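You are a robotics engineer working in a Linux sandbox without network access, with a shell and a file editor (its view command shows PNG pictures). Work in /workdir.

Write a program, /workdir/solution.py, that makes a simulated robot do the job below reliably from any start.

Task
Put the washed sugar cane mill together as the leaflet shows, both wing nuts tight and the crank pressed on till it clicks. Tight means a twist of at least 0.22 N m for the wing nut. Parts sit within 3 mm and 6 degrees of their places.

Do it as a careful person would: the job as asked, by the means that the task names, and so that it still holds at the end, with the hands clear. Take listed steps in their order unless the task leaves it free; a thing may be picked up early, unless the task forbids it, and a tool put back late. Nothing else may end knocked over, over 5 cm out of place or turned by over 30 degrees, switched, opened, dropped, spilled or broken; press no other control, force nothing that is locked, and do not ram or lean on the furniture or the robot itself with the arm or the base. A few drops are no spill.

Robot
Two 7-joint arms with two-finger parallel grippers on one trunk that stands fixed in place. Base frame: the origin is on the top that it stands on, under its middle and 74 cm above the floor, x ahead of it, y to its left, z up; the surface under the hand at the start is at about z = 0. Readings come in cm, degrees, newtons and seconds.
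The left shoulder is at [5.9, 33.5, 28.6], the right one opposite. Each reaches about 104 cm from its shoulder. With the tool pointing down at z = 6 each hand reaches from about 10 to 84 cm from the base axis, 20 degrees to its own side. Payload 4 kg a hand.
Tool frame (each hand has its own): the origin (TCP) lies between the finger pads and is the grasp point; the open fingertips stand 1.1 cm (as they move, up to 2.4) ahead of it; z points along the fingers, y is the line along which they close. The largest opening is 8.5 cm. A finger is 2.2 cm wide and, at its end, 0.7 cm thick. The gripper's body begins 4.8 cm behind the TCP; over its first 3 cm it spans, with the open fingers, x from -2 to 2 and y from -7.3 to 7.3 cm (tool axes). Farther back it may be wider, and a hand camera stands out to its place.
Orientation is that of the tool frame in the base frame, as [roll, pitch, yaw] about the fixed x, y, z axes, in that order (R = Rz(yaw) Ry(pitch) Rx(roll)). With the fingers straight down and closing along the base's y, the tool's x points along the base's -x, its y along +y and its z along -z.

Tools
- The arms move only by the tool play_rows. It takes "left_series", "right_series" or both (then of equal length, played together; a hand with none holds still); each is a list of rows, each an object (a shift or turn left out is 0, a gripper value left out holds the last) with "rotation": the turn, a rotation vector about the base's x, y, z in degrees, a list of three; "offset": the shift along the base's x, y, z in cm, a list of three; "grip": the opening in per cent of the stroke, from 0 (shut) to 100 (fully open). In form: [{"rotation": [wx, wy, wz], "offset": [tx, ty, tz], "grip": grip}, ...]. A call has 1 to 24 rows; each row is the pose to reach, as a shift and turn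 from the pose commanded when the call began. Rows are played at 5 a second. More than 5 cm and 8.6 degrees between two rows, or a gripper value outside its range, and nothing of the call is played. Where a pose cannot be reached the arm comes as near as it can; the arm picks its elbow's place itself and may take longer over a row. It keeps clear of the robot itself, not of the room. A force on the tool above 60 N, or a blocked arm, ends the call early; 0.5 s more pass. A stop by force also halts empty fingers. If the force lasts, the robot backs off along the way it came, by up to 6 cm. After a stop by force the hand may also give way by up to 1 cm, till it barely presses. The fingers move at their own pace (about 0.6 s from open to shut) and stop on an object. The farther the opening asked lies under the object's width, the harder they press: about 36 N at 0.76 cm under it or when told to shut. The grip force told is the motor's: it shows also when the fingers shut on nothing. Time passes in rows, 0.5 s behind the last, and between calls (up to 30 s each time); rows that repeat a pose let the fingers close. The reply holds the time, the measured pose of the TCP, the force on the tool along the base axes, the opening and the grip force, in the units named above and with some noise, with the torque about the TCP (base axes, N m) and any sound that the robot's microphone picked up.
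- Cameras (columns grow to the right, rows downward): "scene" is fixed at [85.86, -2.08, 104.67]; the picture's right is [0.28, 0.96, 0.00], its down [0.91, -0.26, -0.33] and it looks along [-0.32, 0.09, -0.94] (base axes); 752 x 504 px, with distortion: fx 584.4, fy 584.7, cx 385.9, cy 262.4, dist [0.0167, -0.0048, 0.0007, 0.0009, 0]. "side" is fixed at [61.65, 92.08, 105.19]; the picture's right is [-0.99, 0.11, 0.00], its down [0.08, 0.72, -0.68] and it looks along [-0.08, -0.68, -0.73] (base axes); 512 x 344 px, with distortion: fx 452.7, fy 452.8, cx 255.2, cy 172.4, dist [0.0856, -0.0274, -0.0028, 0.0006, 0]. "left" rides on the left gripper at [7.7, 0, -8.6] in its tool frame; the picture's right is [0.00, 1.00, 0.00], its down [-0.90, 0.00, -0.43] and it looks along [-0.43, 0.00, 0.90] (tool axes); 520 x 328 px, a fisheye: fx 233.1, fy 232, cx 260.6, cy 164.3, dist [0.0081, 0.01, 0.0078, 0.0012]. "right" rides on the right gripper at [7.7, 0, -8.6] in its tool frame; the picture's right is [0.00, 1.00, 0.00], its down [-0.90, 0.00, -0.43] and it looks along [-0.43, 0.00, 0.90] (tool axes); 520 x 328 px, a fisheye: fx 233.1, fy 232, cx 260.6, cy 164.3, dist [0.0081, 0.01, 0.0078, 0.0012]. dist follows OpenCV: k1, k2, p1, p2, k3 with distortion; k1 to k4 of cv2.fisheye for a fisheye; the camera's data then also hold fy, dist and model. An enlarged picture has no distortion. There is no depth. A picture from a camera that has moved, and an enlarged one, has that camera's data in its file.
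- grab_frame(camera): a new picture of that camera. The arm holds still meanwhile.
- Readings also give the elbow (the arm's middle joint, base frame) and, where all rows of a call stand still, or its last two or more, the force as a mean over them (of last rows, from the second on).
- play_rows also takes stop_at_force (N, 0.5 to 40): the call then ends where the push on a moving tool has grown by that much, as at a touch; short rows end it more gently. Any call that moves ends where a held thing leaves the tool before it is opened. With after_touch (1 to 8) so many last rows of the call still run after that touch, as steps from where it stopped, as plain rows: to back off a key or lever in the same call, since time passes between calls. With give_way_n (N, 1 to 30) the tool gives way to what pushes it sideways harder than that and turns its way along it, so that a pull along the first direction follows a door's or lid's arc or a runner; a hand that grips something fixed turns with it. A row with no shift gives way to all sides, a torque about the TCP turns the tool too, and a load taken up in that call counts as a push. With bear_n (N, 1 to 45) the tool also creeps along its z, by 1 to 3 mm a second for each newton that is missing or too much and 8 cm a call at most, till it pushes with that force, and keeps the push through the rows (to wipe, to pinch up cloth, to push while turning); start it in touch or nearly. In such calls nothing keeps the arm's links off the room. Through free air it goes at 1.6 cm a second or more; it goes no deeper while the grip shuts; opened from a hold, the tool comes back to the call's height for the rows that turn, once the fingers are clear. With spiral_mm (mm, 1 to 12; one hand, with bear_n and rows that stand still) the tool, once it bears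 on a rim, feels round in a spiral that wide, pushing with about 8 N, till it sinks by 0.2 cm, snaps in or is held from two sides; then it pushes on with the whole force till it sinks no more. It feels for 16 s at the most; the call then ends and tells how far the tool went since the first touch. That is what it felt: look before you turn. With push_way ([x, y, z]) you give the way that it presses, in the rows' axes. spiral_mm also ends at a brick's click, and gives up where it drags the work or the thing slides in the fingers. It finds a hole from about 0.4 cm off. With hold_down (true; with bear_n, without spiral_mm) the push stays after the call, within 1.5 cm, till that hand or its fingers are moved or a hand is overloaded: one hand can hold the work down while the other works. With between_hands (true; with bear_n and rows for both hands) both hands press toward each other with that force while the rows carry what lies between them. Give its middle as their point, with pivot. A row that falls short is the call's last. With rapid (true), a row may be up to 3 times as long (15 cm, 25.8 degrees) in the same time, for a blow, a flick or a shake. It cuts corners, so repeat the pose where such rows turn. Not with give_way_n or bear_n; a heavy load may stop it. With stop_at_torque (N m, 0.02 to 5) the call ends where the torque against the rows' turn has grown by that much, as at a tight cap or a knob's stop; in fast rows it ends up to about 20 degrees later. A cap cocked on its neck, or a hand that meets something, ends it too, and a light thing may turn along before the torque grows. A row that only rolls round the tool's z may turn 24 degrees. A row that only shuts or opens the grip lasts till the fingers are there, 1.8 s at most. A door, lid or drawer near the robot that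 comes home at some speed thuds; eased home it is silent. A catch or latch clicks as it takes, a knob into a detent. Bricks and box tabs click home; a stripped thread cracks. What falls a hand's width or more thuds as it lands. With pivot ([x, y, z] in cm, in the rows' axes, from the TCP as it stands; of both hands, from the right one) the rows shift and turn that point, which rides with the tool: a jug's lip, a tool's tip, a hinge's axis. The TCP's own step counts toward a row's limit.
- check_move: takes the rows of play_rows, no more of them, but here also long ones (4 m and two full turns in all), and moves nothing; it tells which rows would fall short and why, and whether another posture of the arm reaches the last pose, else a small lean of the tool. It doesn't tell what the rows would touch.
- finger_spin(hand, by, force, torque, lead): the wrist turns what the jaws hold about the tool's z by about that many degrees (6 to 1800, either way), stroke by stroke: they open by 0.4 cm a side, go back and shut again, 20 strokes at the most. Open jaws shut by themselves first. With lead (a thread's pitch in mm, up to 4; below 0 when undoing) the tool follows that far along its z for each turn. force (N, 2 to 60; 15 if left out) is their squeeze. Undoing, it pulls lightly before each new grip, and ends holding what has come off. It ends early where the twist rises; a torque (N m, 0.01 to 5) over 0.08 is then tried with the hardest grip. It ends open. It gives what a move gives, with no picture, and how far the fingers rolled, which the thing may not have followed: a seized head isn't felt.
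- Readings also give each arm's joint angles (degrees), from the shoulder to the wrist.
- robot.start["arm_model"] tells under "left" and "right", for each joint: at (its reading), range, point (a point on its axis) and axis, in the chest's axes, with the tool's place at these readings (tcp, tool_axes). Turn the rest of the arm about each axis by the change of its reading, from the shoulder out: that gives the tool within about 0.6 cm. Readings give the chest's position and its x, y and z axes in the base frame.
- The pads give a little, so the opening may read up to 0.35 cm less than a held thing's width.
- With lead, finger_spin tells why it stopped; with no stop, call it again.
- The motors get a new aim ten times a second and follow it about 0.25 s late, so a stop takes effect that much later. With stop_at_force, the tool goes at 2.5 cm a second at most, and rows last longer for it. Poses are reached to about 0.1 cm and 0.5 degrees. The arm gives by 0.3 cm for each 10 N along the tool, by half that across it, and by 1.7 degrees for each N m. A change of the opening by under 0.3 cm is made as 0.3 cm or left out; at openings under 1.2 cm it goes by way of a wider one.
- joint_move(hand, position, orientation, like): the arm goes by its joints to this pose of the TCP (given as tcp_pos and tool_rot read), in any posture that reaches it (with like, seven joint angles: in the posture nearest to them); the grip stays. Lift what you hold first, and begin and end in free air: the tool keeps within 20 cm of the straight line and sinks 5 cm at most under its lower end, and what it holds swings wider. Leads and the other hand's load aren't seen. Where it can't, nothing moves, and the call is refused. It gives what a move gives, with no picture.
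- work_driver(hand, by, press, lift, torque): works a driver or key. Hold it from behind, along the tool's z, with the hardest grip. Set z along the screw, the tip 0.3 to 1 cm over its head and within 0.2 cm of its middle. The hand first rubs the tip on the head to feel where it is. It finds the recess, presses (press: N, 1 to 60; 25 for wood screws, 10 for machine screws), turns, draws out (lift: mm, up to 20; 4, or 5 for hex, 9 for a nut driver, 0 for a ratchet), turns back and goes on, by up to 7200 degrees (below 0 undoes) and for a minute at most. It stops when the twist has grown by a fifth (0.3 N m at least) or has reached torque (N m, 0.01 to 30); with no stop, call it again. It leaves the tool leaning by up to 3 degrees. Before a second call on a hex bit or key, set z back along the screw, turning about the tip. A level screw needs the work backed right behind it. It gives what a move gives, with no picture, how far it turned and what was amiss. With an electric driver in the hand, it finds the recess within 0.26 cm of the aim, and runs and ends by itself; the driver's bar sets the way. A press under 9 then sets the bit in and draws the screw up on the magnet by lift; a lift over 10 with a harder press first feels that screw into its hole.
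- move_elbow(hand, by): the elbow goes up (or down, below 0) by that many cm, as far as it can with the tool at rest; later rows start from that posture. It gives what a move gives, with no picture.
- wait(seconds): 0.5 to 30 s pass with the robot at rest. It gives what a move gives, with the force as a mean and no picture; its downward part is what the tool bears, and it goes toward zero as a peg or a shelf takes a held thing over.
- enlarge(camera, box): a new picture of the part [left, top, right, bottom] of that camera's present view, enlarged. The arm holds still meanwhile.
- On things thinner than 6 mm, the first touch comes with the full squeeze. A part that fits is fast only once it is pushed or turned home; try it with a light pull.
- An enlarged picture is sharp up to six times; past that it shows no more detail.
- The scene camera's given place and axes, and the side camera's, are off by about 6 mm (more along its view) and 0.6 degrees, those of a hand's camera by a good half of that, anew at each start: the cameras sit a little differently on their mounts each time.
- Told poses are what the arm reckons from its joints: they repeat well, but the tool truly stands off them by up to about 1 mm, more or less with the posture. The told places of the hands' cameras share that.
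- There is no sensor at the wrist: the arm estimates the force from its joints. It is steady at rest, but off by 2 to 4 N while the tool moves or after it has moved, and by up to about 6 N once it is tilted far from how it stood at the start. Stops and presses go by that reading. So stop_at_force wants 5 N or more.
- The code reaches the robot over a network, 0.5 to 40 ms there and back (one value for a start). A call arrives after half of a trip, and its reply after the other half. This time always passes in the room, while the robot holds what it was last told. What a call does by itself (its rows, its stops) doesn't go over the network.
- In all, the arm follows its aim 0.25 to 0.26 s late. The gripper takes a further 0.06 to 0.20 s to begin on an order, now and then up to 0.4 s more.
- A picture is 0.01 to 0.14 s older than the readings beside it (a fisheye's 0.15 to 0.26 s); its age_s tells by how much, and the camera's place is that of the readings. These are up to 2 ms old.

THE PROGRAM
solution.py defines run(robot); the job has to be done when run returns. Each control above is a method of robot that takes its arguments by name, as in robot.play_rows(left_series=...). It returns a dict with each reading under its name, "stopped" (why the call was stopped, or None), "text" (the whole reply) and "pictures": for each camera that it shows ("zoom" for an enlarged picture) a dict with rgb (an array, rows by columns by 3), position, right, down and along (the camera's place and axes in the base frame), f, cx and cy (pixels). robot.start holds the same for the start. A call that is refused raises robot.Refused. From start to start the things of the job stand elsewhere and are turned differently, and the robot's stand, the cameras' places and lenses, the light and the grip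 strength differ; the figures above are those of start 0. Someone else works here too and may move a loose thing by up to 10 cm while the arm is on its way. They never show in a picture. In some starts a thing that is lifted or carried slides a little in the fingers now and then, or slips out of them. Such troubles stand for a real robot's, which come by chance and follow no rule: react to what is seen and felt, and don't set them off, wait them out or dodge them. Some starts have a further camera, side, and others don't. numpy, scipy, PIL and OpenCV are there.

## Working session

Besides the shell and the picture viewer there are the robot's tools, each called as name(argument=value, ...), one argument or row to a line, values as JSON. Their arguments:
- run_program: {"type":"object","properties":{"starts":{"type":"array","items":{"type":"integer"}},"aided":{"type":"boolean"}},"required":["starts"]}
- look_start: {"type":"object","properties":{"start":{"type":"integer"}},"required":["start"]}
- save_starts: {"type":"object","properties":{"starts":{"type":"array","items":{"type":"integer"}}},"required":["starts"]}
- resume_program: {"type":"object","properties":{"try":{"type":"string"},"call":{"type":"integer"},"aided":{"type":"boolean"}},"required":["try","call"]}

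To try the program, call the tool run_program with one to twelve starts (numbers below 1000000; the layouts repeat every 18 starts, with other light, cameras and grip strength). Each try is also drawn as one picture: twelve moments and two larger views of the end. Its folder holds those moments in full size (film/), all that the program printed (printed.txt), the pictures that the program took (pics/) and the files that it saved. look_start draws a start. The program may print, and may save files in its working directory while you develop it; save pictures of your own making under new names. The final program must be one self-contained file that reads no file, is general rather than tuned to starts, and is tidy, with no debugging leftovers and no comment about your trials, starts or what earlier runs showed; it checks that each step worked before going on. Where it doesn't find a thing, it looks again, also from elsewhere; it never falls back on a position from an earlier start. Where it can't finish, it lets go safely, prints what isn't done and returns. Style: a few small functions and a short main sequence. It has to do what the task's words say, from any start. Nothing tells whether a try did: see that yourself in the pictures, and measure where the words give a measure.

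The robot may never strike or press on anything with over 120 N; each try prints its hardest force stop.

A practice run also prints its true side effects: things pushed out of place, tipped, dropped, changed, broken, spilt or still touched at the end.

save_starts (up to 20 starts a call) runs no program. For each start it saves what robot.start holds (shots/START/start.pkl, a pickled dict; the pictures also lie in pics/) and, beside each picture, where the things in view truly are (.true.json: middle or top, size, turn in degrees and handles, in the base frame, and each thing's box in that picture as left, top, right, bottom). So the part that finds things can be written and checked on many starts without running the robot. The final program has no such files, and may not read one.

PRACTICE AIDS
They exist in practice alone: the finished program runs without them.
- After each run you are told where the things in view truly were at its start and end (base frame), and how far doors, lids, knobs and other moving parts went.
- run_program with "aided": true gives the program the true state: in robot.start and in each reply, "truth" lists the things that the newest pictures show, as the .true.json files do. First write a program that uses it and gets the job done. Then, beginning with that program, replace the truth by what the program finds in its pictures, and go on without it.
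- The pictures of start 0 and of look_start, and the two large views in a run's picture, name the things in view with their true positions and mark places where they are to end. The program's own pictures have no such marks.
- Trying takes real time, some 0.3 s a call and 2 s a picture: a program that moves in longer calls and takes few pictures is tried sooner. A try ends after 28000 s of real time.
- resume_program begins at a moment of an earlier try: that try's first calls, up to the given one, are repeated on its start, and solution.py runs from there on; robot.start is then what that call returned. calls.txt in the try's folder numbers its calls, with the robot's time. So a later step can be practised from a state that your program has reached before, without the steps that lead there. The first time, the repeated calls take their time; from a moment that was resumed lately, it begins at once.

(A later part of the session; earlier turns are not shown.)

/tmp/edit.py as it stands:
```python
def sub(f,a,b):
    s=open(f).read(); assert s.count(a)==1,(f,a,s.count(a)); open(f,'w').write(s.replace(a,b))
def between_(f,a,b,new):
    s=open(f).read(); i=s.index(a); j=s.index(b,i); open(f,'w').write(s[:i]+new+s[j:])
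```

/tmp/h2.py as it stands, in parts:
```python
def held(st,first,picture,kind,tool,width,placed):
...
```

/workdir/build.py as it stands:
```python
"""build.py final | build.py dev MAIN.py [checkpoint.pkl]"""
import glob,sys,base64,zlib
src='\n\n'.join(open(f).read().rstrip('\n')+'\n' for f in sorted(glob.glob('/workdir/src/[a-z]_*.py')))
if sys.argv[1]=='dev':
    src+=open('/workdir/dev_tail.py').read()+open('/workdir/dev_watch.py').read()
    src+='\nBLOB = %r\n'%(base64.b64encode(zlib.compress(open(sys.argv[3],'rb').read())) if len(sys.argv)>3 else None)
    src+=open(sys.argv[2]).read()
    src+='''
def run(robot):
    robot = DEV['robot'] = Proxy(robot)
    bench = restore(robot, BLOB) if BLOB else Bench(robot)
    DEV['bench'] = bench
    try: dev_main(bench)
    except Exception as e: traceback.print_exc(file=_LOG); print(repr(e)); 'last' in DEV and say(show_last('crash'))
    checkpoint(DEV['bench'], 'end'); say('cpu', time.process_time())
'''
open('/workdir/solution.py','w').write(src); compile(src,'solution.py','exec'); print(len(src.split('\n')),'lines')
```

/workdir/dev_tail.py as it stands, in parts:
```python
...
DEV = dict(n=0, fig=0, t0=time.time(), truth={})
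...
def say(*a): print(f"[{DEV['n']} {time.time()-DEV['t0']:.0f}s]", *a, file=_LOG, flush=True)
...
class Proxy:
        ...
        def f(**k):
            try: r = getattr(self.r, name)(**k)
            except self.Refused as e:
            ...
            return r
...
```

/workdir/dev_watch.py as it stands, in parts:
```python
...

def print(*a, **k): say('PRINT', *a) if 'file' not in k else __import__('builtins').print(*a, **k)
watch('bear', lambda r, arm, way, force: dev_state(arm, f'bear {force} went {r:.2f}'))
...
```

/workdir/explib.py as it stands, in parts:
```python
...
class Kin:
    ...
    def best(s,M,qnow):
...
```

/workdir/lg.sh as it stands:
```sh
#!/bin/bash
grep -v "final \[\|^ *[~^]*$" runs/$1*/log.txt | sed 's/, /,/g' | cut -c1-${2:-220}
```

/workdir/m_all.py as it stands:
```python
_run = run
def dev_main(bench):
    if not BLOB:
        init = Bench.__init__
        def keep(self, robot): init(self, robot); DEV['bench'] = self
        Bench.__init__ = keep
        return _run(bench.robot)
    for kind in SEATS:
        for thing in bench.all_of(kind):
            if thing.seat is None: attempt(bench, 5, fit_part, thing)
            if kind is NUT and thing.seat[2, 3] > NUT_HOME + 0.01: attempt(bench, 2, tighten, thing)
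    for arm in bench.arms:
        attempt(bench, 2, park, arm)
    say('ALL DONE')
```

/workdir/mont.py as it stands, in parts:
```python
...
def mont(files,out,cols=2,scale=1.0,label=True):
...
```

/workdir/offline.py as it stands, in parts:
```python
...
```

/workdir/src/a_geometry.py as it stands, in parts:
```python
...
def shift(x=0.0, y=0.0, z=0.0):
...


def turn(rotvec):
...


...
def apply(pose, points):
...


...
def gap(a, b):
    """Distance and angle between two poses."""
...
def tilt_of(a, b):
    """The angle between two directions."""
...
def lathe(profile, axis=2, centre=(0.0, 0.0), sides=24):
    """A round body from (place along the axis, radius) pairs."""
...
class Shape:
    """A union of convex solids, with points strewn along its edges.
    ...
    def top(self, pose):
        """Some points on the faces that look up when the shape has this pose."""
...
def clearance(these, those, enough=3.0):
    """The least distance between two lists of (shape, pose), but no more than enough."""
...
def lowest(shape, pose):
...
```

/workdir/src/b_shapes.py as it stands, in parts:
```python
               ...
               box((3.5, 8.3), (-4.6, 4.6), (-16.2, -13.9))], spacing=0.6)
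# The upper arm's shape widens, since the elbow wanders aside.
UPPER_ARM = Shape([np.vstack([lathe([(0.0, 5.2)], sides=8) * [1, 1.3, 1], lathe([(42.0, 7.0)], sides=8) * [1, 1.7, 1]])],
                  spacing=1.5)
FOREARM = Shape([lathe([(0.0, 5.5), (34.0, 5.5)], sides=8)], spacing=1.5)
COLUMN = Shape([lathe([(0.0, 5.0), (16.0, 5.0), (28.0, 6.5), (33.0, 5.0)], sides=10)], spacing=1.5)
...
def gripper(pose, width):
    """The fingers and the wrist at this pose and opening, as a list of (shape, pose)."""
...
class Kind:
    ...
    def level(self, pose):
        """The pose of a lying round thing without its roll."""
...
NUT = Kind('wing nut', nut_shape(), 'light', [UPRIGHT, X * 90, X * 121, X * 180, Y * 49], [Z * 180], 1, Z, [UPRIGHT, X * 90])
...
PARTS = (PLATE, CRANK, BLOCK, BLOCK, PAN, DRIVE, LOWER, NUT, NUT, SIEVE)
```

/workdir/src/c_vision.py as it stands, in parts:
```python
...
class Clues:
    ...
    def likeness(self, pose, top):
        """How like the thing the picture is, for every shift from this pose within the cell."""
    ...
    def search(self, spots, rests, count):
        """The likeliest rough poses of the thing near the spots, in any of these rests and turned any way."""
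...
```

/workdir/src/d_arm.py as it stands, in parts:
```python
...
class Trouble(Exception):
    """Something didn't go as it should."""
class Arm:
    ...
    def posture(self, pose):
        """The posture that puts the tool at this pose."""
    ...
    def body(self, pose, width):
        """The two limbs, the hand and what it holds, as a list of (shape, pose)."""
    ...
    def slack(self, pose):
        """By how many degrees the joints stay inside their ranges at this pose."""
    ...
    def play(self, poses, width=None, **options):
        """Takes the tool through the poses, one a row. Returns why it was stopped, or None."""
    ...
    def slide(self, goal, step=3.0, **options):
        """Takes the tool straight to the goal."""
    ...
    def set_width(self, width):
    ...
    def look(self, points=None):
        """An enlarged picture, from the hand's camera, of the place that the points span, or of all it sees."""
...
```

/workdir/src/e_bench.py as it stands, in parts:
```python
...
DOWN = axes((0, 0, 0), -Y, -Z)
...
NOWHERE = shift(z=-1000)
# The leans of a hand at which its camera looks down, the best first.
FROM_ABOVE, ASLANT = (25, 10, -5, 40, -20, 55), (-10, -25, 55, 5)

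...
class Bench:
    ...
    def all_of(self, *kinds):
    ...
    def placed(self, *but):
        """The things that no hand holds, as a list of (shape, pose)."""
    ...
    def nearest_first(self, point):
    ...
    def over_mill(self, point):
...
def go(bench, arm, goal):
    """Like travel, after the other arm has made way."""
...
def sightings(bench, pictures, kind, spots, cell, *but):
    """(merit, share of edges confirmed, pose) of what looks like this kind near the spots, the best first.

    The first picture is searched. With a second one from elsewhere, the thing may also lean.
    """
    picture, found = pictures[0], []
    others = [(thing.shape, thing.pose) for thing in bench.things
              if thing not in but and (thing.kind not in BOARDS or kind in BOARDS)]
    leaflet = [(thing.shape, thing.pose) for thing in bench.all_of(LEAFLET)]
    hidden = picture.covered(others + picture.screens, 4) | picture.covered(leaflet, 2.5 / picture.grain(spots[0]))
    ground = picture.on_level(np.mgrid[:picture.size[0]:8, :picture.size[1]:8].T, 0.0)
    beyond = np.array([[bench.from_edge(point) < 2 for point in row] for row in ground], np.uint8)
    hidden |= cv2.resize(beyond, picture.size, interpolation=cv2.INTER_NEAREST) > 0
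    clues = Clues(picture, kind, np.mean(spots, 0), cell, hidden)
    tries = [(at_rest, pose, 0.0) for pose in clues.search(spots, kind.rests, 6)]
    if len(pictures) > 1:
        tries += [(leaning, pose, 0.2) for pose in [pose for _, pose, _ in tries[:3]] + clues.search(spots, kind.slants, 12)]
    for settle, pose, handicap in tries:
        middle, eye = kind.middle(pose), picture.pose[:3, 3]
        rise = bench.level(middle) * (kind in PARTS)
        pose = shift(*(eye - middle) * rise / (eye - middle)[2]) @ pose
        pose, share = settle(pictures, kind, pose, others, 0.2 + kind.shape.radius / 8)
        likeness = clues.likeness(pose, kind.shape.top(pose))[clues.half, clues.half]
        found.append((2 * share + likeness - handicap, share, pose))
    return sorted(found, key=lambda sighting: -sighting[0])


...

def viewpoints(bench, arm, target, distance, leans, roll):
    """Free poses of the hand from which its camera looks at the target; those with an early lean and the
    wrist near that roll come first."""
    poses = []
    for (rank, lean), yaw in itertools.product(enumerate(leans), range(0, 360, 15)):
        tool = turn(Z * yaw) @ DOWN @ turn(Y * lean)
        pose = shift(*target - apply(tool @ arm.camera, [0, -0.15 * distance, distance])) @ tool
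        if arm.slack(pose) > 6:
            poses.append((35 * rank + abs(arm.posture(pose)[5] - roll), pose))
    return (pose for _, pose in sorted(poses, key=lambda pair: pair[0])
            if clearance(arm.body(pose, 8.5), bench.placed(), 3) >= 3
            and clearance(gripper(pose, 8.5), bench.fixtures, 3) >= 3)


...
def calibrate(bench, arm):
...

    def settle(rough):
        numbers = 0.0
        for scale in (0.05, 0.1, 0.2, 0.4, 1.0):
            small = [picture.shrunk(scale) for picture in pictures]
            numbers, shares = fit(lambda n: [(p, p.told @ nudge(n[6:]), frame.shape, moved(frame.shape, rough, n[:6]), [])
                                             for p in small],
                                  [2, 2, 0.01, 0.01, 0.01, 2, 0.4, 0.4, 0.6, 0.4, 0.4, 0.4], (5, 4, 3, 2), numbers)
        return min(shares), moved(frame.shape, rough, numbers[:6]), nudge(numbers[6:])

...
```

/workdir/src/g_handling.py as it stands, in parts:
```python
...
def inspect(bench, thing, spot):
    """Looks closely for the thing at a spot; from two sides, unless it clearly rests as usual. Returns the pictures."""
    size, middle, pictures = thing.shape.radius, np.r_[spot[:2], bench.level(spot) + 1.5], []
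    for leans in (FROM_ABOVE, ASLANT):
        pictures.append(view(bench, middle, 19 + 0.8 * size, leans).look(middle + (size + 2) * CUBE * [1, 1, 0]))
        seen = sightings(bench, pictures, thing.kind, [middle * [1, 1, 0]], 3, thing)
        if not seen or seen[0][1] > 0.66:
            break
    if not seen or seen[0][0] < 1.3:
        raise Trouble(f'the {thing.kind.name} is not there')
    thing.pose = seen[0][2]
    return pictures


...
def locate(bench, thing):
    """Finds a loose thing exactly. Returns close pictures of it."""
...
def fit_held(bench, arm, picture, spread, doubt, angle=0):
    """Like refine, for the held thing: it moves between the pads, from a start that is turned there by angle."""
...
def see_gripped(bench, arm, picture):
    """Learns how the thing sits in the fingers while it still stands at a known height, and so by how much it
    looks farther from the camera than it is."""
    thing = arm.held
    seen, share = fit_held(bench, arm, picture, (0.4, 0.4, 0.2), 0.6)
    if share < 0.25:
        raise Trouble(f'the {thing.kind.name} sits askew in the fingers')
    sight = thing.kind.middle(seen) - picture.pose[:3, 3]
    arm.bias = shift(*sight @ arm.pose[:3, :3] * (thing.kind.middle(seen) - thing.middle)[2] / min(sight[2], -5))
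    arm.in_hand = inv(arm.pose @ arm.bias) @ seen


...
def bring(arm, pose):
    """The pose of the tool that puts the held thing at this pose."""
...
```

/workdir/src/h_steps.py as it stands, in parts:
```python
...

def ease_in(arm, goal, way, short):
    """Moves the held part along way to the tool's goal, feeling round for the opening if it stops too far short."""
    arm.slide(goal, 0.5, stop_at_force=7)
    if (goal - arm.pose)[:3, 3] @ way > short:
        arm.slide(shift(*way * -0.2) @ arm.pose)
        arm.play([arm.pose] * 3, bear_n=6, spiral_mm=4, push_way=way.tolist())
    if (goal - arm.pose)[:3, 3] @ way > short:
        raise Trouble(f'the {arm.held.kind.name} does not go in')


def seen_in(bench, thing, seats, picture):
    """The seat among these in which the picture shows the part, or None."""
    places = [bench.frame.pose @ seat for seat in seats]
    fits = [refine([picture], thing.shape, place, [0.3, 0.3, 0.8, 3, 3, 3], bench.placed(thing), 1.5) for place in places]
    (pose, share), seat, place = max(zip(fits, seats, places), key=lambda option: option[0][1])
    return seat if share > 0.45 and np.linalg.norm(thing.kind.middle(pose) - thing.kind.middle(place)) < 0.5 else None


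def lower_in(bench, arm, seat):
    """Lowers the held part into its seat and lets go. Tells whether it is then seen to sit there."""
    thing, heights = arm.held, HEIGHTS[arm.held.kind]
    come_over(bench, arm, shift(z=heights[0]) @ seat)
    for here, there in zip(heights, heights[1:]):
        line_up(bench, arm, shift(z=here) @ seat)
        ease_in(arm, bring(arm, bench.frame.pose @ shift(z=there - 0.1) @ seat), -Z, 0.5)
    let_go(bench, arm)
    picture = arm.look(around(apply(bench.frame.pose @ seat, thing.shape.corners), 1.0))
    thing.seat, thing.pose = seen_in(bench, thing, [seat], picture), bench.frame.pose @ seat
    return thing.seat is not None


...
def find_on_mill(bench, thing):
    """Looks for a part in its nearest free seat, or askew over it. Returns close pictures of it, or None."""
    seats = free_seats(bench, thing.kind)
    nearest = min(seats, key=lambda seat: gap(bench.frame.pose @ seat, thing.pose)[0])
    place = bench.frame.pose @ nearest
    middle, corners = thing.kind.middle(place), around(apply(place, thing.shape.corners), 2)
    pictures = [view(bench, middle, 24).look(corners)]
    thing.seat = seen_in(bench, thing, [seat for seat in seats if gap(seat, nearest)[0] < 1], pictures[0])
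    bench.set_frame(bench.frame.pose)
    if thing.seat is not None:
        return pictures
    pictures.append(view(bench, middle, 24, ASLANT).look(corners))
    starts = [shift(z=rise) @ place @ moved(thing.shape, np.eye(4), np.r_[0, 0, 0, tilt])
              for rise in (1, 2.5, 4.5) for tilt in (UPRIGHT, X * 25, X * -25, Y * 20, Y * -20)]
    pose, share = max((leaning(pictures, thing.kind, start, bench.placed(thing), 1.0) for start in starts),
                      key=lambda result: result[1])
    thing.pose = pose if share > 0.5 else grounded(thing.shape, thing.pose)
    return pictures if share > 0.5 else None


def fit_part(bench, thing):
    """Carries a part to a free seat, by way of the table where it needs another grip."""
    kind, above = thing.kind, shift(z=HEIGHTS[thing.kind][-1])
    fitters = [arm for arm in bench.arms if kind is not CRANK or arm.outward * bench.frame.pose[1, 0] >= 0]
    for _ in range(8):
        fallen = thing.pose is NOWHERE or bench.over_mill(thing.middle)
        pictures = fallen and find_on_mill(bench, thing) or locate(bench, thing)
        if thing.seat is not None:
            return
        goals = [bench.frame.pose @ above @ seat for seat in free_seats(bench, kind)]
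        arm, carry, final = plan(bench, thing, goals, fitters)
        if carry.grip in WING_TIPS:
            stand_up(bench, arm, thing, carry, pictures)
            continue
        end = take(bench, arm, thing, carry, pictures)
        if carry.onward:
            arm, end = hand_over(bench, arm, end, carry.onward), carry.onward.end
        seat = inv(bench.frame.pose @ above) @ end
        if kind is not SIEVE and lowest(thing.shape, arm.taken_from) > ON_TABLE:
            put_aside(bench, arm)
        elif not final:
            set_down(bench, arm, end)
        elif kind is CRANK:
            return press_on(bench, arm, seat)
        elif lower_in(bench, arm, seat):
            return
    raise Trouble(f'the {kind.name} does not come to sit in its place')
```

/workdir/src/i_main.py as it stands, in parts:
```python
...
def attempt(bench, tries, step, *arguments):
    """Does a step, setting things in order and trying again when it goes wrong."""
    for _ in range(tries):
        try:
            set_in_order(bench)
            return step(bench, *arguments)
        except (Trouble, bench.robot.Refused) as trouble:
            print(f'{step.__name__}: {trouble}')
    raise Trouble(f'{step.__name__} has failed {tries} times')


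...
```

```bash
cd /workdir && python3 - <<'E'
import sys; sys.path.insert(0,'/tmp')
from edit import *
B,E_,G,H,I=(f'src/{n}.py' for n in ('b_shapes','e_bench','g_handling','h_steps','i_main'))
sub(G,'fit_held(bench, arm, picture, (0.4, 0.4, 0.2), 0.6)','fit_held(bench, arm, picture, (0.15, 0.15, 0.2), 0.3)')
between_(B,"# The upper arm's shape widens","FOREARM =",'''# The upper arm's shape leaves out the shoulder, which stays put, and widens, since the elbow wanders aside.
UPPER_ARM = Shape([np.vstack([lathe([(11.0, 5.7)], sides=8) * [1, 1.4, 1], lathe([(42.0, 7.0)], sides=8) * [1, 1.7, 1]])],
                  spacing=1.5)
''')
between_(E_,"def viewpoints(","    def settle(rough)",'''def viewpoint(bench, arm, target, distance, leans, roll, unlike=()):
    """A free pose of the hand from which its camera looks at the target, or None; an early lean and the wrist
    near that roll are best. The view is to differ from those of the unlike pictures."""
    poses = []
    for (rank, lean), yaw in itertools.product(enumerate(leans), range(0, 360, 15)):
        tool = turn(Z * yaw) @ DOWN @ turn(Y * lean)
        pose = shift(*target - apply(tool @ arm.camera, [0, -0.15 * distance, distance])) @ tool
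        alike = any(tilt_of(picture.pose[:3, 3] - target, (pose @ arm.camera)[:3, 3] - target) < 22 for picture in unlike)
        if arm.slack(pose) > 6:
            poses.append((35 * rank + abs(arm.posture(pose)[5] - roll) + 300 * alike, pose))
    return next((pose for _, pose in sorted(poses, key=lambda pair: pair[0])
                 if clearance(arm.body(pose, 8.5), bench.placed(), 3) >= 3
                 and clearance(gripper(pose, 8.5), bench.fixtures, 3) >= 3), None)


def view(bench, target, distance, unlike=()):
    """Brings a hand's camera over the target, or to one side if there are pictures of it already. Returns that arm."""
    for arm in bench.nearest_first(target):
        roll = np.clip(arm.posture(arm.pose)[5], -60, 60)
        pose = viewpoint(bench, arm, target, distance, ASLANT if unlike else FROM_ABOVE, roll, unlike)
        if pose is not None:
            arm.set_width(8.5)
            go(bench, arm, pose)
            return arm
    raise Trouble('no hand can look there')


def calibrate(bench, arm):
    """Looks at the frame from several sides to learn how the hand's camera truly sits, and where the frame is."""
    frame, pictures = bench.frame, []
    for roll, leans in ((-110, (25, 5, -10)), (-50, (-25, -10, 5, 25)), (50, (-25, -10, 5, 25)), (110, (25, 5, -10))):
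        pose = viewpoint(bench, arm, frame.middle, 27, leans, roll)
        if pose is None:
            raise Trouble(f'the {arm.side} hand cannot look at the frame')
        go(bench, arm, pose)
        pictures.append(arm.look(frame.corners))

''')
sub(E_,"FROM_ABOVE, ASLANT = (25, 10, -5, 40, -20, 55), (-10, -25, 55, 5)","FROM_ABOVE, ASLANT = (25, 10, -5, 40, -20, 55), (-10, -25, 55, 5, 25, 40)")
between_(E_,"    tries = [(at_rest, pose, 0.0)","    return sorted(found",'''    tries = [(at_rest, pose) for pose in clues.search(spots, kind.rests, 6)]
    if len(pictures) > 1:
        tries += [(leaning, pose) for pose in [pose for _, pose in tries[:3]] + clues.search(spots, kind.slants, 12)]
    for settle, pose in tries:
        middle, eye = kind.middle(pose), picture.pose[:3, 3]
        rise = bench.level(middle) * (kind in PARTS)
        pose = shift(*(eye - middle) * rise / (eye - middle)[2]) @ pose
        pose, share = settle(pictures, kind, pose, others, 0.2 + kind.shape.radius / 8)
        merit = 2 * share + clues.likeness(pose, kind.shape.top(pose))[clues.half, clues.half]
        if settle is leaning:
            sunk = -min(lowest(kind.shape, pose), clearance([(kind.shape, pose)], bench.placed(*but), 0.0))
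            merit -= 0.2 + max(sunk - 0.15, 0)
        found.append((merit, share, pose))
''')
sub(G,'''    for leans in (FROM_ABOVE, ASLANT):
        pictures.append(view(bench, middle, 19 + 0.8 * size, leans).look(''','''    for _ in range(2):
        pictures.append(view(bench, middle, 19 + 0.8 * size, pictures).look(''')
sub(H,"view(bench, middle, 24, ASLANT)","view(bench, middle, 24, pictures)")
sub(H,"for rise in (1, 2.5, 4.5)","for rise in (-0.5, 1, 2.5, 4.5)")
between_(H,"def ease_in(","def seen_in(",'''def ease_in(arm, goal, way, short):
    """Moves the held part along way to the tool's goal. If it stops too far short twice, it feels for the opening."""
    for feel in (False, False, True):
        if feel:
            arm.play([arm.pose] * 3, bear_n=6, spiral_mm=4, push_way=way.tolist())
        else:
            arm.slide(goal, 0.5, stop_at_force=7)
        if (goal - arm.pose)[:3, 3] @ way < short:
            return
        arm.slide(shift(*way * -0.2) @ arm.pose)
    raise Trouble(f'the {arm.held.kind.name} does not go in')


''')
sub(H,'''        ease_in(arm, bring(arm, bench.frame.pose @ shift(z=there - 0.1) @ seat), -Z, 0.5)
''','''        goal = bring(arm, bench.frame.pose @ shift(z=there - 0.1) @ seat)
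        ease_in(arm, goal, -Z, 0.3 if thing.kind is NUT else 0.5)
        if thing.kind is NUT and gap(arm.pose, goal)[0] > 0.35:
            raise Trouble('the wing nut has missed its stud')
''')
sub(H,'''        fallen = thing.pose is NOWHERE or bench.over_mill(thing.middle)
        pictures = fallen and find_on_mill(bench, thing) or locate(bench, thing)
        if thing.seat is not None:
''','''        if thing.seat is None:
            fallen = thing.pose is NOWHERE or bench.over_mill(thing.middle)
            pictures = fallen and find_on_mill(bench, thing) or locate(bench, thing)
        if thing.seat is not None:
''')
sub(I,"except (Trouble, bench.robot.Refused) as trouble:","except Exception as trouble:")
sub('dev_watch.py',"def print(*a, **k): say('PRINT', *a) if","def print(*a, **k): (isinstance(sys.exc_info()[1], (Trouble, type(None))) or traceback.print_exc(file=_LOG), say('PRINT', *a)) if")
E
grep -n "viewpoints\|ASLANT" src/*.py *.py | grep -v solution; python3 build.py dev m_all.py; (python3 t_held.py nut,block,roller > /tmp/h1.txt 2>&1 &) ; python3 t_held.py pan,plate,crank,sieve > /tmp/h2.txt 2>&1; sleep 45; cat /tmp/h1.txt /tmp/h2.txt | cut -c1-200
```

```text
src/e_bench.py:7:FROM_ABOVE, ASLANT = (25, 10, -5, 40, -20, 55), (-10, -25, 55, 5, 25, 40)
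src/e_bench.py:241:        pose = viewpoint(bench, arm, target, distance, ASLANT if unlike else FROM_ABOVE, roll, unlike)
2105 lines
bearing block 91
    old [0.07 0.13 0.21] z [-0.65 -0.08  0.03  0.15  0.46]
    new [0.06 0.13 0.37] z [-0.66 -0.08  0.02  0.13  0.59]
        034_start54 84 [-0.06 -0.    0.59] [0.05 0.05 0.46] True [0.0, -0.3, 0.0]
        034_start54 88 [-0.35 -0.14 -0.42] [0.04 0.06 0.24] True [0.0, 4.9, 0.0]
        034_start55 67 [-0.12  0.03 -0.66] [-0.12  0.02 -0.65] True [-0.0, -0.3, 0.0]
drive roller 40
    old [0.09 0.19 0.33] z [-0.2  -0.07  0.02  0.09  0.12]
    new [0.08 0.22 0.31] z [-0.34 -0.07  0.    0.07  0.12]
        034_start57 78 [ 0.24  0.07 -0.05] [ 0.15 -0.01 -0.2 ] False [0.0, -0.0, -0.0]
        040_start76 68 [-0.03  0.13 -0.34] [ 0.   -0.11  0.01] False [0.0, -1.7, 0.0]
        040_start76 70 [-0.08  0.08 -0.33] [-0.04 -0.15  0.02] False [-0.0, 0.0, 0.0]
        041_start83 57 [-0.19  0.24  0.01] [-0.19  0.26  0.02] False [0.0, -0.0, 0.0]
        041_start83 59 [-0.11  0.29 -0.05] [-0.12  0.31 -0.04] False [0.0, -0.0, 0.0]
wing nut 74
    old [0.07 0.15 0.53] z [-0.21 -0.19 -0.06  0.02  0.1 ]
    new [0.06 0.1  0.18] z [-0.22 -0.15 -0.04  0.02  0.09]
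lower roller 40
    old [0.06 0.13 0.19] z [-0.16 -0.08 -0.    0.08  0.12]
    new [0.06 0.13 0.19] z [-0.16 -0.08  0.    0.07  0.11]
juice pan 74
    old [0.08 0.16 0.2 ] z [-0.38 -0.21 -0.1   0.09  0.22]
    new [0.08 0.16 0.2 ] z [-0.38 -0.21 -0.09  0.09  0.22]
        034_start55 15 [-0.04  0.11 -0.3 ] [-0.03  0.11 -0.3 ] True [0.0, -0.0, 0.0]
        034_start55 17 [-0.07  0.13 -0.32] [-0.07  0.12 -0.32] True [-0.0, -0.0, 0.1]
        040_start85 17 [ 0.06 -0.1  -0.35] [ 0.06 -0.1  -0.36] True [-0.1, -0.9, 0.1]
        040_start85 19 [ 0.04 -0.07 -0.38] [ 0.04 -0.07 -0.38] True [-0.1, -0.0, -0.0]
top plate 55
    old [0.06 0.09 0.14] z [-0.22 -0.12 -0.01  0.11  0.15]
    new [0.06 0.09 0.14] z [-0.22 -0.12 -0.01  0.1   0.14]
crank 79
    old [0.1  0.16 0.29] z [-0.26 -0.23 -0.15 -0.02  0.22]
    new [0.1  0.14 0.22] z [-0.31 -0.23 -0.14 -0.03  0.05]
        034_start55 153 [-0.21  0.05 -0.31] [ 0.15 -0.24  0.22] False [0.0, -3.9, -0.1]
sieve 42
    old [0.06 0.11 0.13] z [-0.12 -0.09 -0.01  0.08  0.23]
    new [0.06 0.11 0.13] z [-0.12 -0.09 -0.01  0.08  0.23]
```

```bash
cd /workdir && ls runs/049_start121/ck_*; cat > m_beside.py <<'E'
def dev_main(bench):
    DEV['n'] = 434
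    nut = bench.all_of(NUT)[0]
    nut.pose = bench.frame.pose @ shift(5.2, 1.21, 13.88) @ turn(Z * -150)
    attempt(bench, 3, fit_part, nut)
    attempt(bench, 2, tighten, nut)
    for arm in bench.arms: attempt(bench, 2, park, arm)
E
python3 build.py dev m_beside.py $(ls runs/049_start121/ck_*plate.pkl)
```

```text
runs/049_start121/ck_0078_survey.pkl
runs/049_start121/ck_0129_pan.pkl
runs/049_start121/ck_0162_sieve.pkl
runs/049_start121/ck_0212_roller.pkl
runs/049_start121/ck_0248_block.pkl
runs/049_start121/ck_0277_block.pkl
runs/049_start121/ck_0308_roller.pkl
runs/049_start121/ck_0340_plate.pkl
runs/049_start121/ck_2366_end.pkl
2098 lines
```

resume_program(
  try="049_start121",
  call=434,
  aided=true,
)

```text
start 121: the program ran to its end; ended at 1981 s after 564 calls; force stops 0; side effects: none; picture: runs/050_start121/film.png
truly, at the start (base frame, cm): blue mill frame middle [46.5, -3.4, 7.6], turned 110.0 degrees; juice pan middle [79.0, -22.4, 1.9], turned -22.0 degrees; sieve plate middle [66.6, -11.4, 2.9], turned 136.0 degrees; grooved lower roller middle [26.0, 17.1, 2.8], turned -144.0 degrees; fluted drive roller middle [19.2, 13.7, 2.8], turned -143.0 degrees; brass bearing block middle [69.2, -17.8, 2.4], turned 162.0 degrees; brass bearing block middle [63.0, -15.4, 2.4], turned 42.0 degrees; blue top plate middle [54.3, -23.4, 1.6], turned 72.0 degrees; wing nut middle [23.9, 27.4, 1.6], turned -138.0 degrees; wing nut middle [21.3, 36.2, 0.8], turned 116.0 degrees; mill crank middle [37.2, 21.5, 2.1], turned -143.0 degrees; cane mill leaflet middle [23.4, -24.4, 13.3], turned 138.0 degrees; long dark parts board middle [28.2, 20.0, 0.8], turned 127.0 degrees; wide dark parts board middle [65.4, -20.6, 0.9],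 turned 136.0 degrees
truly, at the end (base frame, cm): blue mill frame middle [46.5, -3.4, 7.6], turned 110.0 degrees; juice pan middle [46.7, -3.2, 2.5], turned 109.0 degrees; sieve plate middle [50.0, -2.1, 3.9], turned -70.0 degrees; grooved lower roller middle [42.9, -4.6, 6.4], turned -160.0 degrees; fluted drive roller middle [42.5, -3.2, 10.6], turned -138.0 degrees; brass bearing block middle [44.7, -9.6, 8.5], turned 110.0 degrees; brass bearing block middle [41.2, 0.3, 8.5], turned 110.0 degrees; blue top plate middle [42.9, -4.6, 12.6], turned 109.0 degrees; wing nut middle [44.0, 0.7, 14.9], turned 139.0 degrees; wing nut middle [21.3, 36.2, 0.8], turned 116.0 degrees; mill crank middle [37.2, 21.5, 2.1], turned -143.0 degrees; wide dark parts board middle [65.4, -20.6, 0.9], turned 136.0 degrees
```

```bash
cd /workdir && ./lg.sh 050_start121 200 | grep -v "seen_in\|move_elbow" | head -60 | cut -c1-200
```

```text
[439 317s] PRINT NOT SITTING wing nut
[444 327s] PRINT on mill wing nut False False err [-0.42,0.49,-13.78] yaw -40.3/139.0 tilt 0.0/1 (call 444)
[452 333s] sightings wing nut [] 
[457 337s] sightings wing nut [] 
[468 359s] sightings wing nut [(0.49,0.08),(0.48,0.05),(0.44,0.04),(0.4,0.04),(0.39,0.03),(0.26,0.03)] err [-23.05,-41.35,0.51] yaw -104.2/116.0 tilt 49.0/90 (call 468)
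[473 369s] sightings wing nut [(1.39,0.42),(1.33,0.41),(1.26,0.38),(1.18,0.4),(0.27,0.39),(0.21,0.34)] err [-10.4,-1.2,0.51] yaw 141.3/116.0 tilt 49.0/90 (call 473)
[480 377s] sightings wing nut [(0.77,0.34),(0.74,0.32),(0.63,0.29),(0.58,0.27),(0.41,0.34),(0.33,0.17)] err [5.83,-21.04,-13.38] yaw 96.5/139.0 tilt 121.0/1 (call 480)
[492 509s] sightings wing nut [(0.97,0.39),(0.94,0.26),(0.87,0.31),(0.85,0.25),(0.85,0.24),(0.85,0.23)] err [-19.73,-5.94,-0.09] yaw 110.5/116.0 tilt 121.0/90 (call 492)
[502 529s] sightings wing nut [(0.97,0.32),(0.85,0.35),(0.82,0.32),(0.79,0.31),(0.77,0.34),(0.72,0.22)] err [-35.06,-39.22,-13.79] yaw -152.8/139.0 tilt 179.9/1 (call 502)
[510 535s] sightings wing nut [] 
[518 543s] sightings wing nut [(1.15,0.38),(1.14,0.39),(0.97,0.48),(0.89,0.29),(0.74,0.26),(0.69,0.27)] err [-20.23,-34.57,0.5] yaw 171.0/116.0 tilt 49.1/90 (call 518)
[522 546s] ELBOW right 15.4 go [68.0,42.0,95.0,21.0,71.0,-133.0] [31.0,-12.0,55.0]
[528 550s] sightings wing nut [(0.83,0.2),(0.8,0.2),(0.74,0.19),(0.7,0.13),(0.63,0.22),(0.6,0.19)] err [-20.62,-31.95,0.32] yaw -34.6/116.0 tilt 0.1/90 (call 528)
[533 559s] sightings wing nut [(0.97,0.21),(0.92,0.31),(0.87,0.34),(0.8,0.2),(0.8,0.19),(0.75,0.23),(0.74,0.19),(0.73,0.26),(0.71,0.22),(0.68,0.13),(0.66,0.24),(0.6,0.2),(0.59,0.25),(0.58,0.23),(0.51,
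[542 573s] sightings wing nut [(1.35,0.45),(1.3,0.4),(1.29,0.37),(1.23,0.4),(1.21,0.35),(0.14,0.32)] err [-15.02,-8.01,0.51] yaw 158.8/116.0 tilt 49.0/90 (call 542)
[551 582s] sightings wing nut [(0.69,0.18),(0.61,0.13),(0.55,0.12),(0.53,0.14),(0.51,0.1),(0.5,0.12)] err [-16.34,-7.84,0.51] yaw 146.0/116.0 tilt 49.0/90 (call 551)
[560 616s] sightings wing nut [(1.03,0.29),(0.93,0.25),(0.89,0.29),(0.71,0.21),(0.63,0.28),(-0.59,0.17)] err [-14.8,1.06,-0.07] yaw 17.9/116.0 tilt 121.0/90 (call 560)
[567 620s] sightings wing nut [(0.55,0.07),(0.42,0.08),(0.36,0.08),(0.33,0.03),(0.31,0.05),(0.17,0.08)] err [-10.9,-51.77,-13.78] yaw -47.4/139.0 tilt 179.9/1 (call 567)
[572 624s] sightings wing nut [] 
[577 627s] sightings wing nut [(0.83,0.37),(0.8,0.36),(0.79,0.35),(0.58,0.3),(0.52,0.25),(0.44,0.15)] err [-7.17,11.24,-13.79] yaw 34.8/139.0 tilt 179.9/1 (call 577)
[584 634s] sightings wing nut [] 
[592 640s] sightings wing nut [] 
[597 644s] sightings wing nut [(0.78,0.33),(0.65,0.24),(0.65,0.29),(0.51,0.25),(0.5,0.2),(0.35,0.27)] err [12.59,-14.97,-12.99] yaw -73.1/139.0 tilt 180.0/1 (call 597)
[602 648s] sightings wing nut [] 
[607 651s] sightings wing nut [] 
[612 653s] sightings wing nut [] 
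[612 653s] PRINT fit_part: the wing nut is not to be seen
[619 660s] PRINT NOT SITTING wing nut
[624 668s] PRINT on mill wing nut False False err [-21.3,-36.2,0.31] yaw 0.0/116.0 tilt 0.0/90 (call 624)
[635 678s] sightings wing nut [(1.63,0.51),(1.54,0.47),(1.52,0.53),(1.49,0.49),(1.45,0.51),(1.26,0.46)] err [-22.21,-31.2,0.51] yaw -2.4/116.0 tilt 49.0/90 (call 635)
[648 699s] sightings wing nut [(0.57,0.12),(0.56,0.09),(0.48,0.04),(0.44,0.05),(0.43,0.09),(0.43,0.02)] err [-44.95,-6.45,-13.59] yaw -152.5/139.0 tilt 49.0/1 (call 648)
[653 708s] sightings wing nut [(1.41,0.44),(1.37,0.43),(1.23,0.4),(1.21,0.35),(1.14,0.33),(0.28,0.41)] err [-15.05,-7.31,0.31] yaw -179.3/116.0 tilt 179.8/90 (call 653)
[661 716s] sightings wing nut [(1.07,0.34),(0.88,0.23),(0.56,0.1),(0.55,0.13),(0.47,0.1),(0.4,0.11)] err [-18.88,-6.62,0.51] yaw 148.1/116.0 tilt 49.0/90 (call 661)
[668 747s] sightings wing nut [(0.48,0.17),(0.42,0.17),(0.38,0.17),(0.31,0.13),(0.27,0.13),(0.15,0.13)] err [17.87,-7.95,-12.79] yaw -167.0/139.0 tilt 49.1/1 (call 668)
[681 876s] sightings wing nut [(0.95,0.27),(0.92,0.26),(0.85,0.23),(0.77,0.42),(0.75,0.19),(0.3,0.43)] err [-21.23,-6.84,0.32] yaw 48.1/116.0 tilt 180.0/90 (call 681)
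[691 889s] sightings wing nut [(1.04,0.38),(0.92,0.36),(0.85,0.32),(0.81,0.29),(0.63,0.17),(0.6,0.18)] err [-44.51,-34.27,-13.59] yaw -48.2/139.0 tilt 49.0/1 (call 691)
[700 949s] sightings wing nut [] 
[708 958s] sightings wing nut [(1.18,0.39),(0.88,0.3),(0.84,0.38),(0.82,0.26),(0.75,0.4),(0.74,0.26)] err [-20.28,-34.54,0.5] yaw 172.1/116.0 tilt 49.1/90 (call 708)
[717 965s] sightings wing nut [(0.84,0.2),(0.83,0.19),(0.8,0.17),(0.71,0.21),(0.67,0.16),(0.57,0.14)] err [-20.46,-31.91,0.31] yaw 130.4/116.0 tilt 179.7/90 (call 717)
[722 975s] sightings wing nut [(0.9,0.21),(0.9,0.33),(0.85,0.16),(0.81,0.19),(0.81,0.25),(0.78,0.25),(0.76,0.15),(0.74,0.27),(0.71,0.24),(0.65,0.15),(0.63,0.24),(0.61,0.21),(0.58,0.25),(0.56,0.29),(0.
[732 988s] sightings wing nut [(1.4,0.46),(1.36,0.43),(1.23,0.43),(1.17,0.36),(1.13,0.33),(0.35,0.3)] err [-17.37,-7.05,0.51] yaw -19.8/116.0 tilt 49.0/90 (call 732)
[740 1053s] sightings wing nut [(1.1,0.32),(1.03,0.29),(0.97,0.29),(0.82,0.31),(0.77,0.24),(-0.27,0.18)] err [-14.33,0.94,-0.08] yaw 18.6/116.0 tilt 121.0/90 (call 740)
[748 1059s] sightings wing nut [(0.55,0.06),(0.54,0.07),(0.48,0.06),(0.43,0.05),(0.37,0.08),(0.35,0.08)] err [-11.04,-52.01,-13.78] yaw -56.4/139.0 tilt 180.0/1 (call 748)
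[753 1064s] sightings wing nut [] 
[758 1068s] sightings wing nut [(0.85,0.37),(0.79,0.35),(0.7,0.29),(0.64,0.28),(0.58,0.28),(0.54,0.21)] err [-6.99,11.42,-13.79] yaw -144.6/139.0 tilt 179.8/1 (call 758)
[765 1076s] sightings wing nut [(0.37,0.14)] err [9.83,-15.62,1.11] yaw -160.0/116.0 tilt 180.0/90 (call 765)
[772 1081s] sightings wing nut [] 
[777 1086s] sightings wing nut [(0.47,0.22),(0.44,0.23),(0.41,0.14),(0.4,0.25),(0.37,0.22),(0.21,0.1)] err [15.87,-11.13,-12.99] yaw -96.2/139.0 tilt 180.0/1 (call 777)
[782 1091s] sightings wing nut [] 
[787 1094s] sightings wing nut [] 
[792 1097s] sightings wing nut [] 
[792 1097s] PRINT fit_part: the wing nut is not to be seen
[799 1107s] PRINT NOT SITTING wing nut
[804 1120s] PRINT on mill wing nut False False err [-21.3,-36.2,0.31] yaw 0.0/116.0 tilt 0.0/90 (call 804)
[814 1133s] sightings wing nut [(1.63,0.5),(1.53,0.52),(1.52,0.52),(1.44,0.5),(1.42,0.6),(1.38,0.43)] err [-21.86,-31.21,0.51] yaw -4.1/116.0 tilt 49.0/90 (call 814)
[827 1159s] sightings wing nut [(0.47,0.02),(0.43,0.04),(0.42,0.03),(0.34,0.0),(0.33,0.02),(0.24,0.01)] err [-49.72,-9.72,-13.59] yaw 144.9/139.0 tilt 49.0/1 (call 827)
[832 1171s] sightings wing nut [(1.41,0.44),(1.28,0.4),(1.27,0.4),(1.25,0.37),(0.4,0.31),(0.38,0.41)] err [-15.11,-7.3,0.31] yaw 179.6/116.0 tilt 179.9/90 (call 832)
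[840 1182s] sightings wing nut [(1.02,0.32),(0.85,0.21),(0.55,0.13),(0.54,0.11),(0.5,0.1),(0.45,0.1)] err [-18.72,-6.74,0.51] yaw 147.6/116.0 tilt 49.0/90 (call 840)
[848 1226s] sightings wing nut [(0.66,0.31),(0.39,0.22),(0.39,0.13),(0.38,0.16),(0.3,0.09)] err [14.31,-9.25,-13.59] yaw 8.9/139.0 tilt 49.0/1 (call 848)
[861 1392s] sightings wing nut [(1.08,0.42),(0.8,0.21),(0.78,0.21),(0.74,0.21),(0.71,0.25),(0.51,0.39)] err [-12.96,-7.03,0.51] yaw -151.7/116.0 tilt 49.0/90 (call 861)
```

```bash
cd /workdir && cat runs/050_start121/calls.txt | sed -n '1,14p' | cut -c1-80; ls runs/050_start121/pics | head -5; python3 - <<'E'
import glob,cv2
from mont import mont
fs=sorted(glob.glob('runs/050_start121/pics/*_zoom.png'))[:2]
mont([cv2.imread(f)[...,::-1] for f in fs],'/tmp/a.png',2,1.2)
E
```

```text
1 0.9 s play_rows
2 8.6 s joint_move
3 9.7 s play_rows
4 17.6 s joint_move
5 17.7 s enlarge
6 17.7 s enlarge
7 17.7 s enlarge
8 17.7 s enlarge
9 17.7 s enlarge
10 17.7 s enlarge
11 17.7 s enlarge
12 17.8 s enlarge
13 17.8 s enlarge
14 23.0 s play_rows
1000_zoom.json
1000_zoom.png
1010_zoom.json
1010_zoom.png
1018_zoom.json
```

View /tmp/a.png

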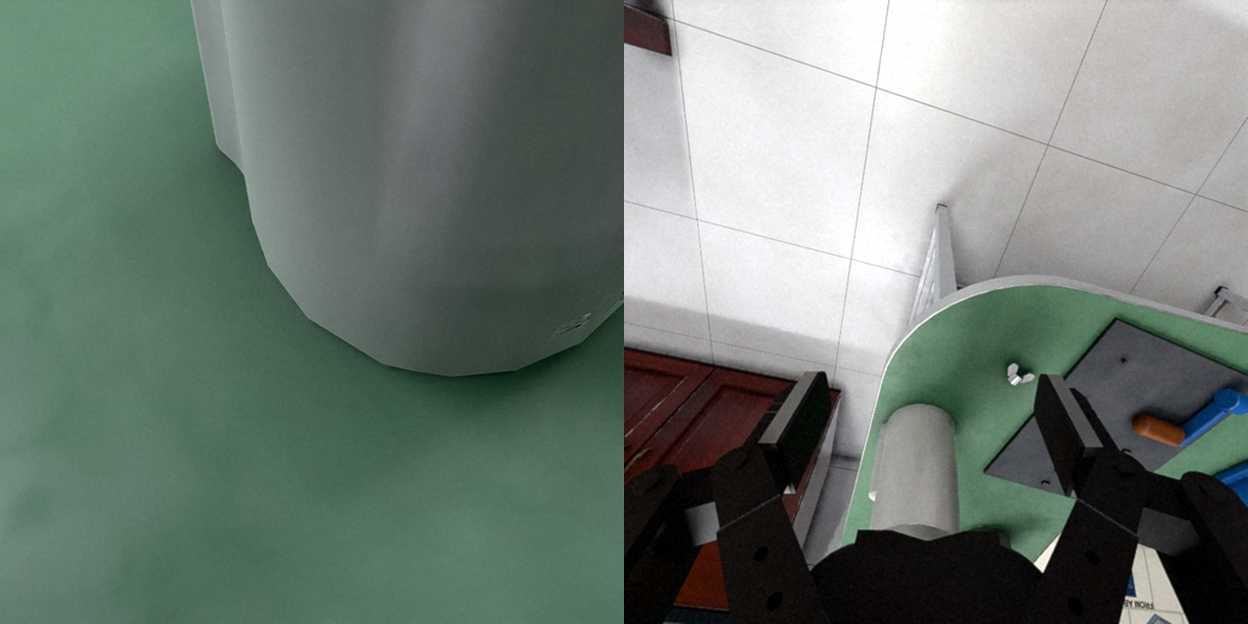

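```bash
cd /workdir && python3 - <<'E'
import glob,cv2
from mont import mont
fs=sorted(glob.glob('runs/050_start121/pics/*_zoom.png'),key=lambda f:int(f.split('/')[-1].split('_')[0]))[:2]; print(fs)
mont([cv2.imread(f)[...,::-1] for f in fs],'/tmp/a.png',2,1.1)
E
```

```text
['runs/050_start121/pics/480_zoom.png', 'runs/050_start121/pics/485_zoom.png']
```

View /tmp/a.png

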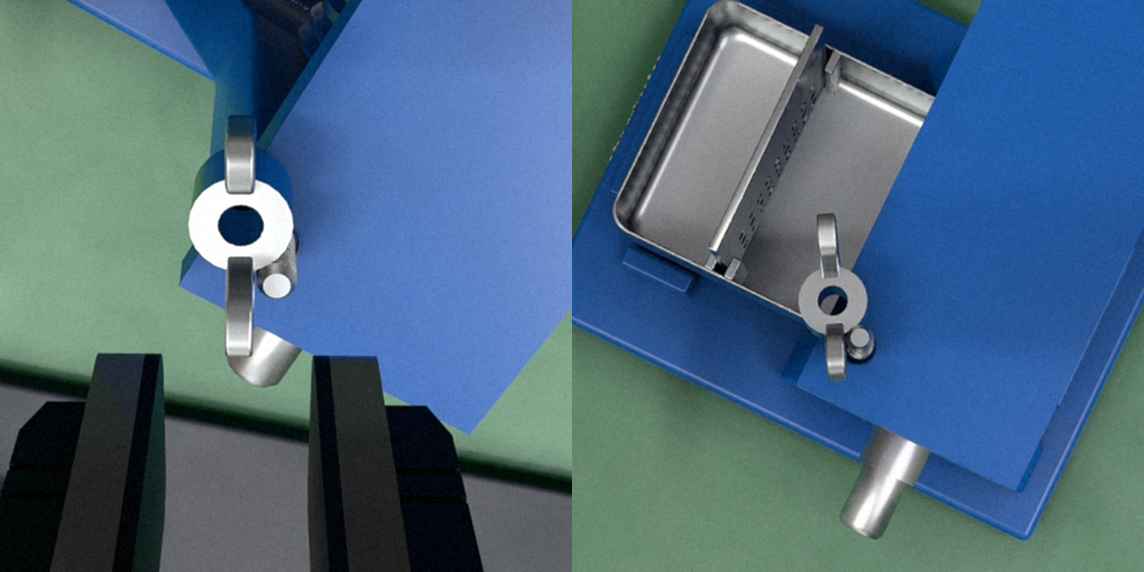

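```bash
cd /workdir && python3 build.py dev m_all.py; du -sh runs; df -h /workdir | tail -1
```

```text
2105 lines
13G	runs
/dev/vda        252G   14G   68G  18% /
```

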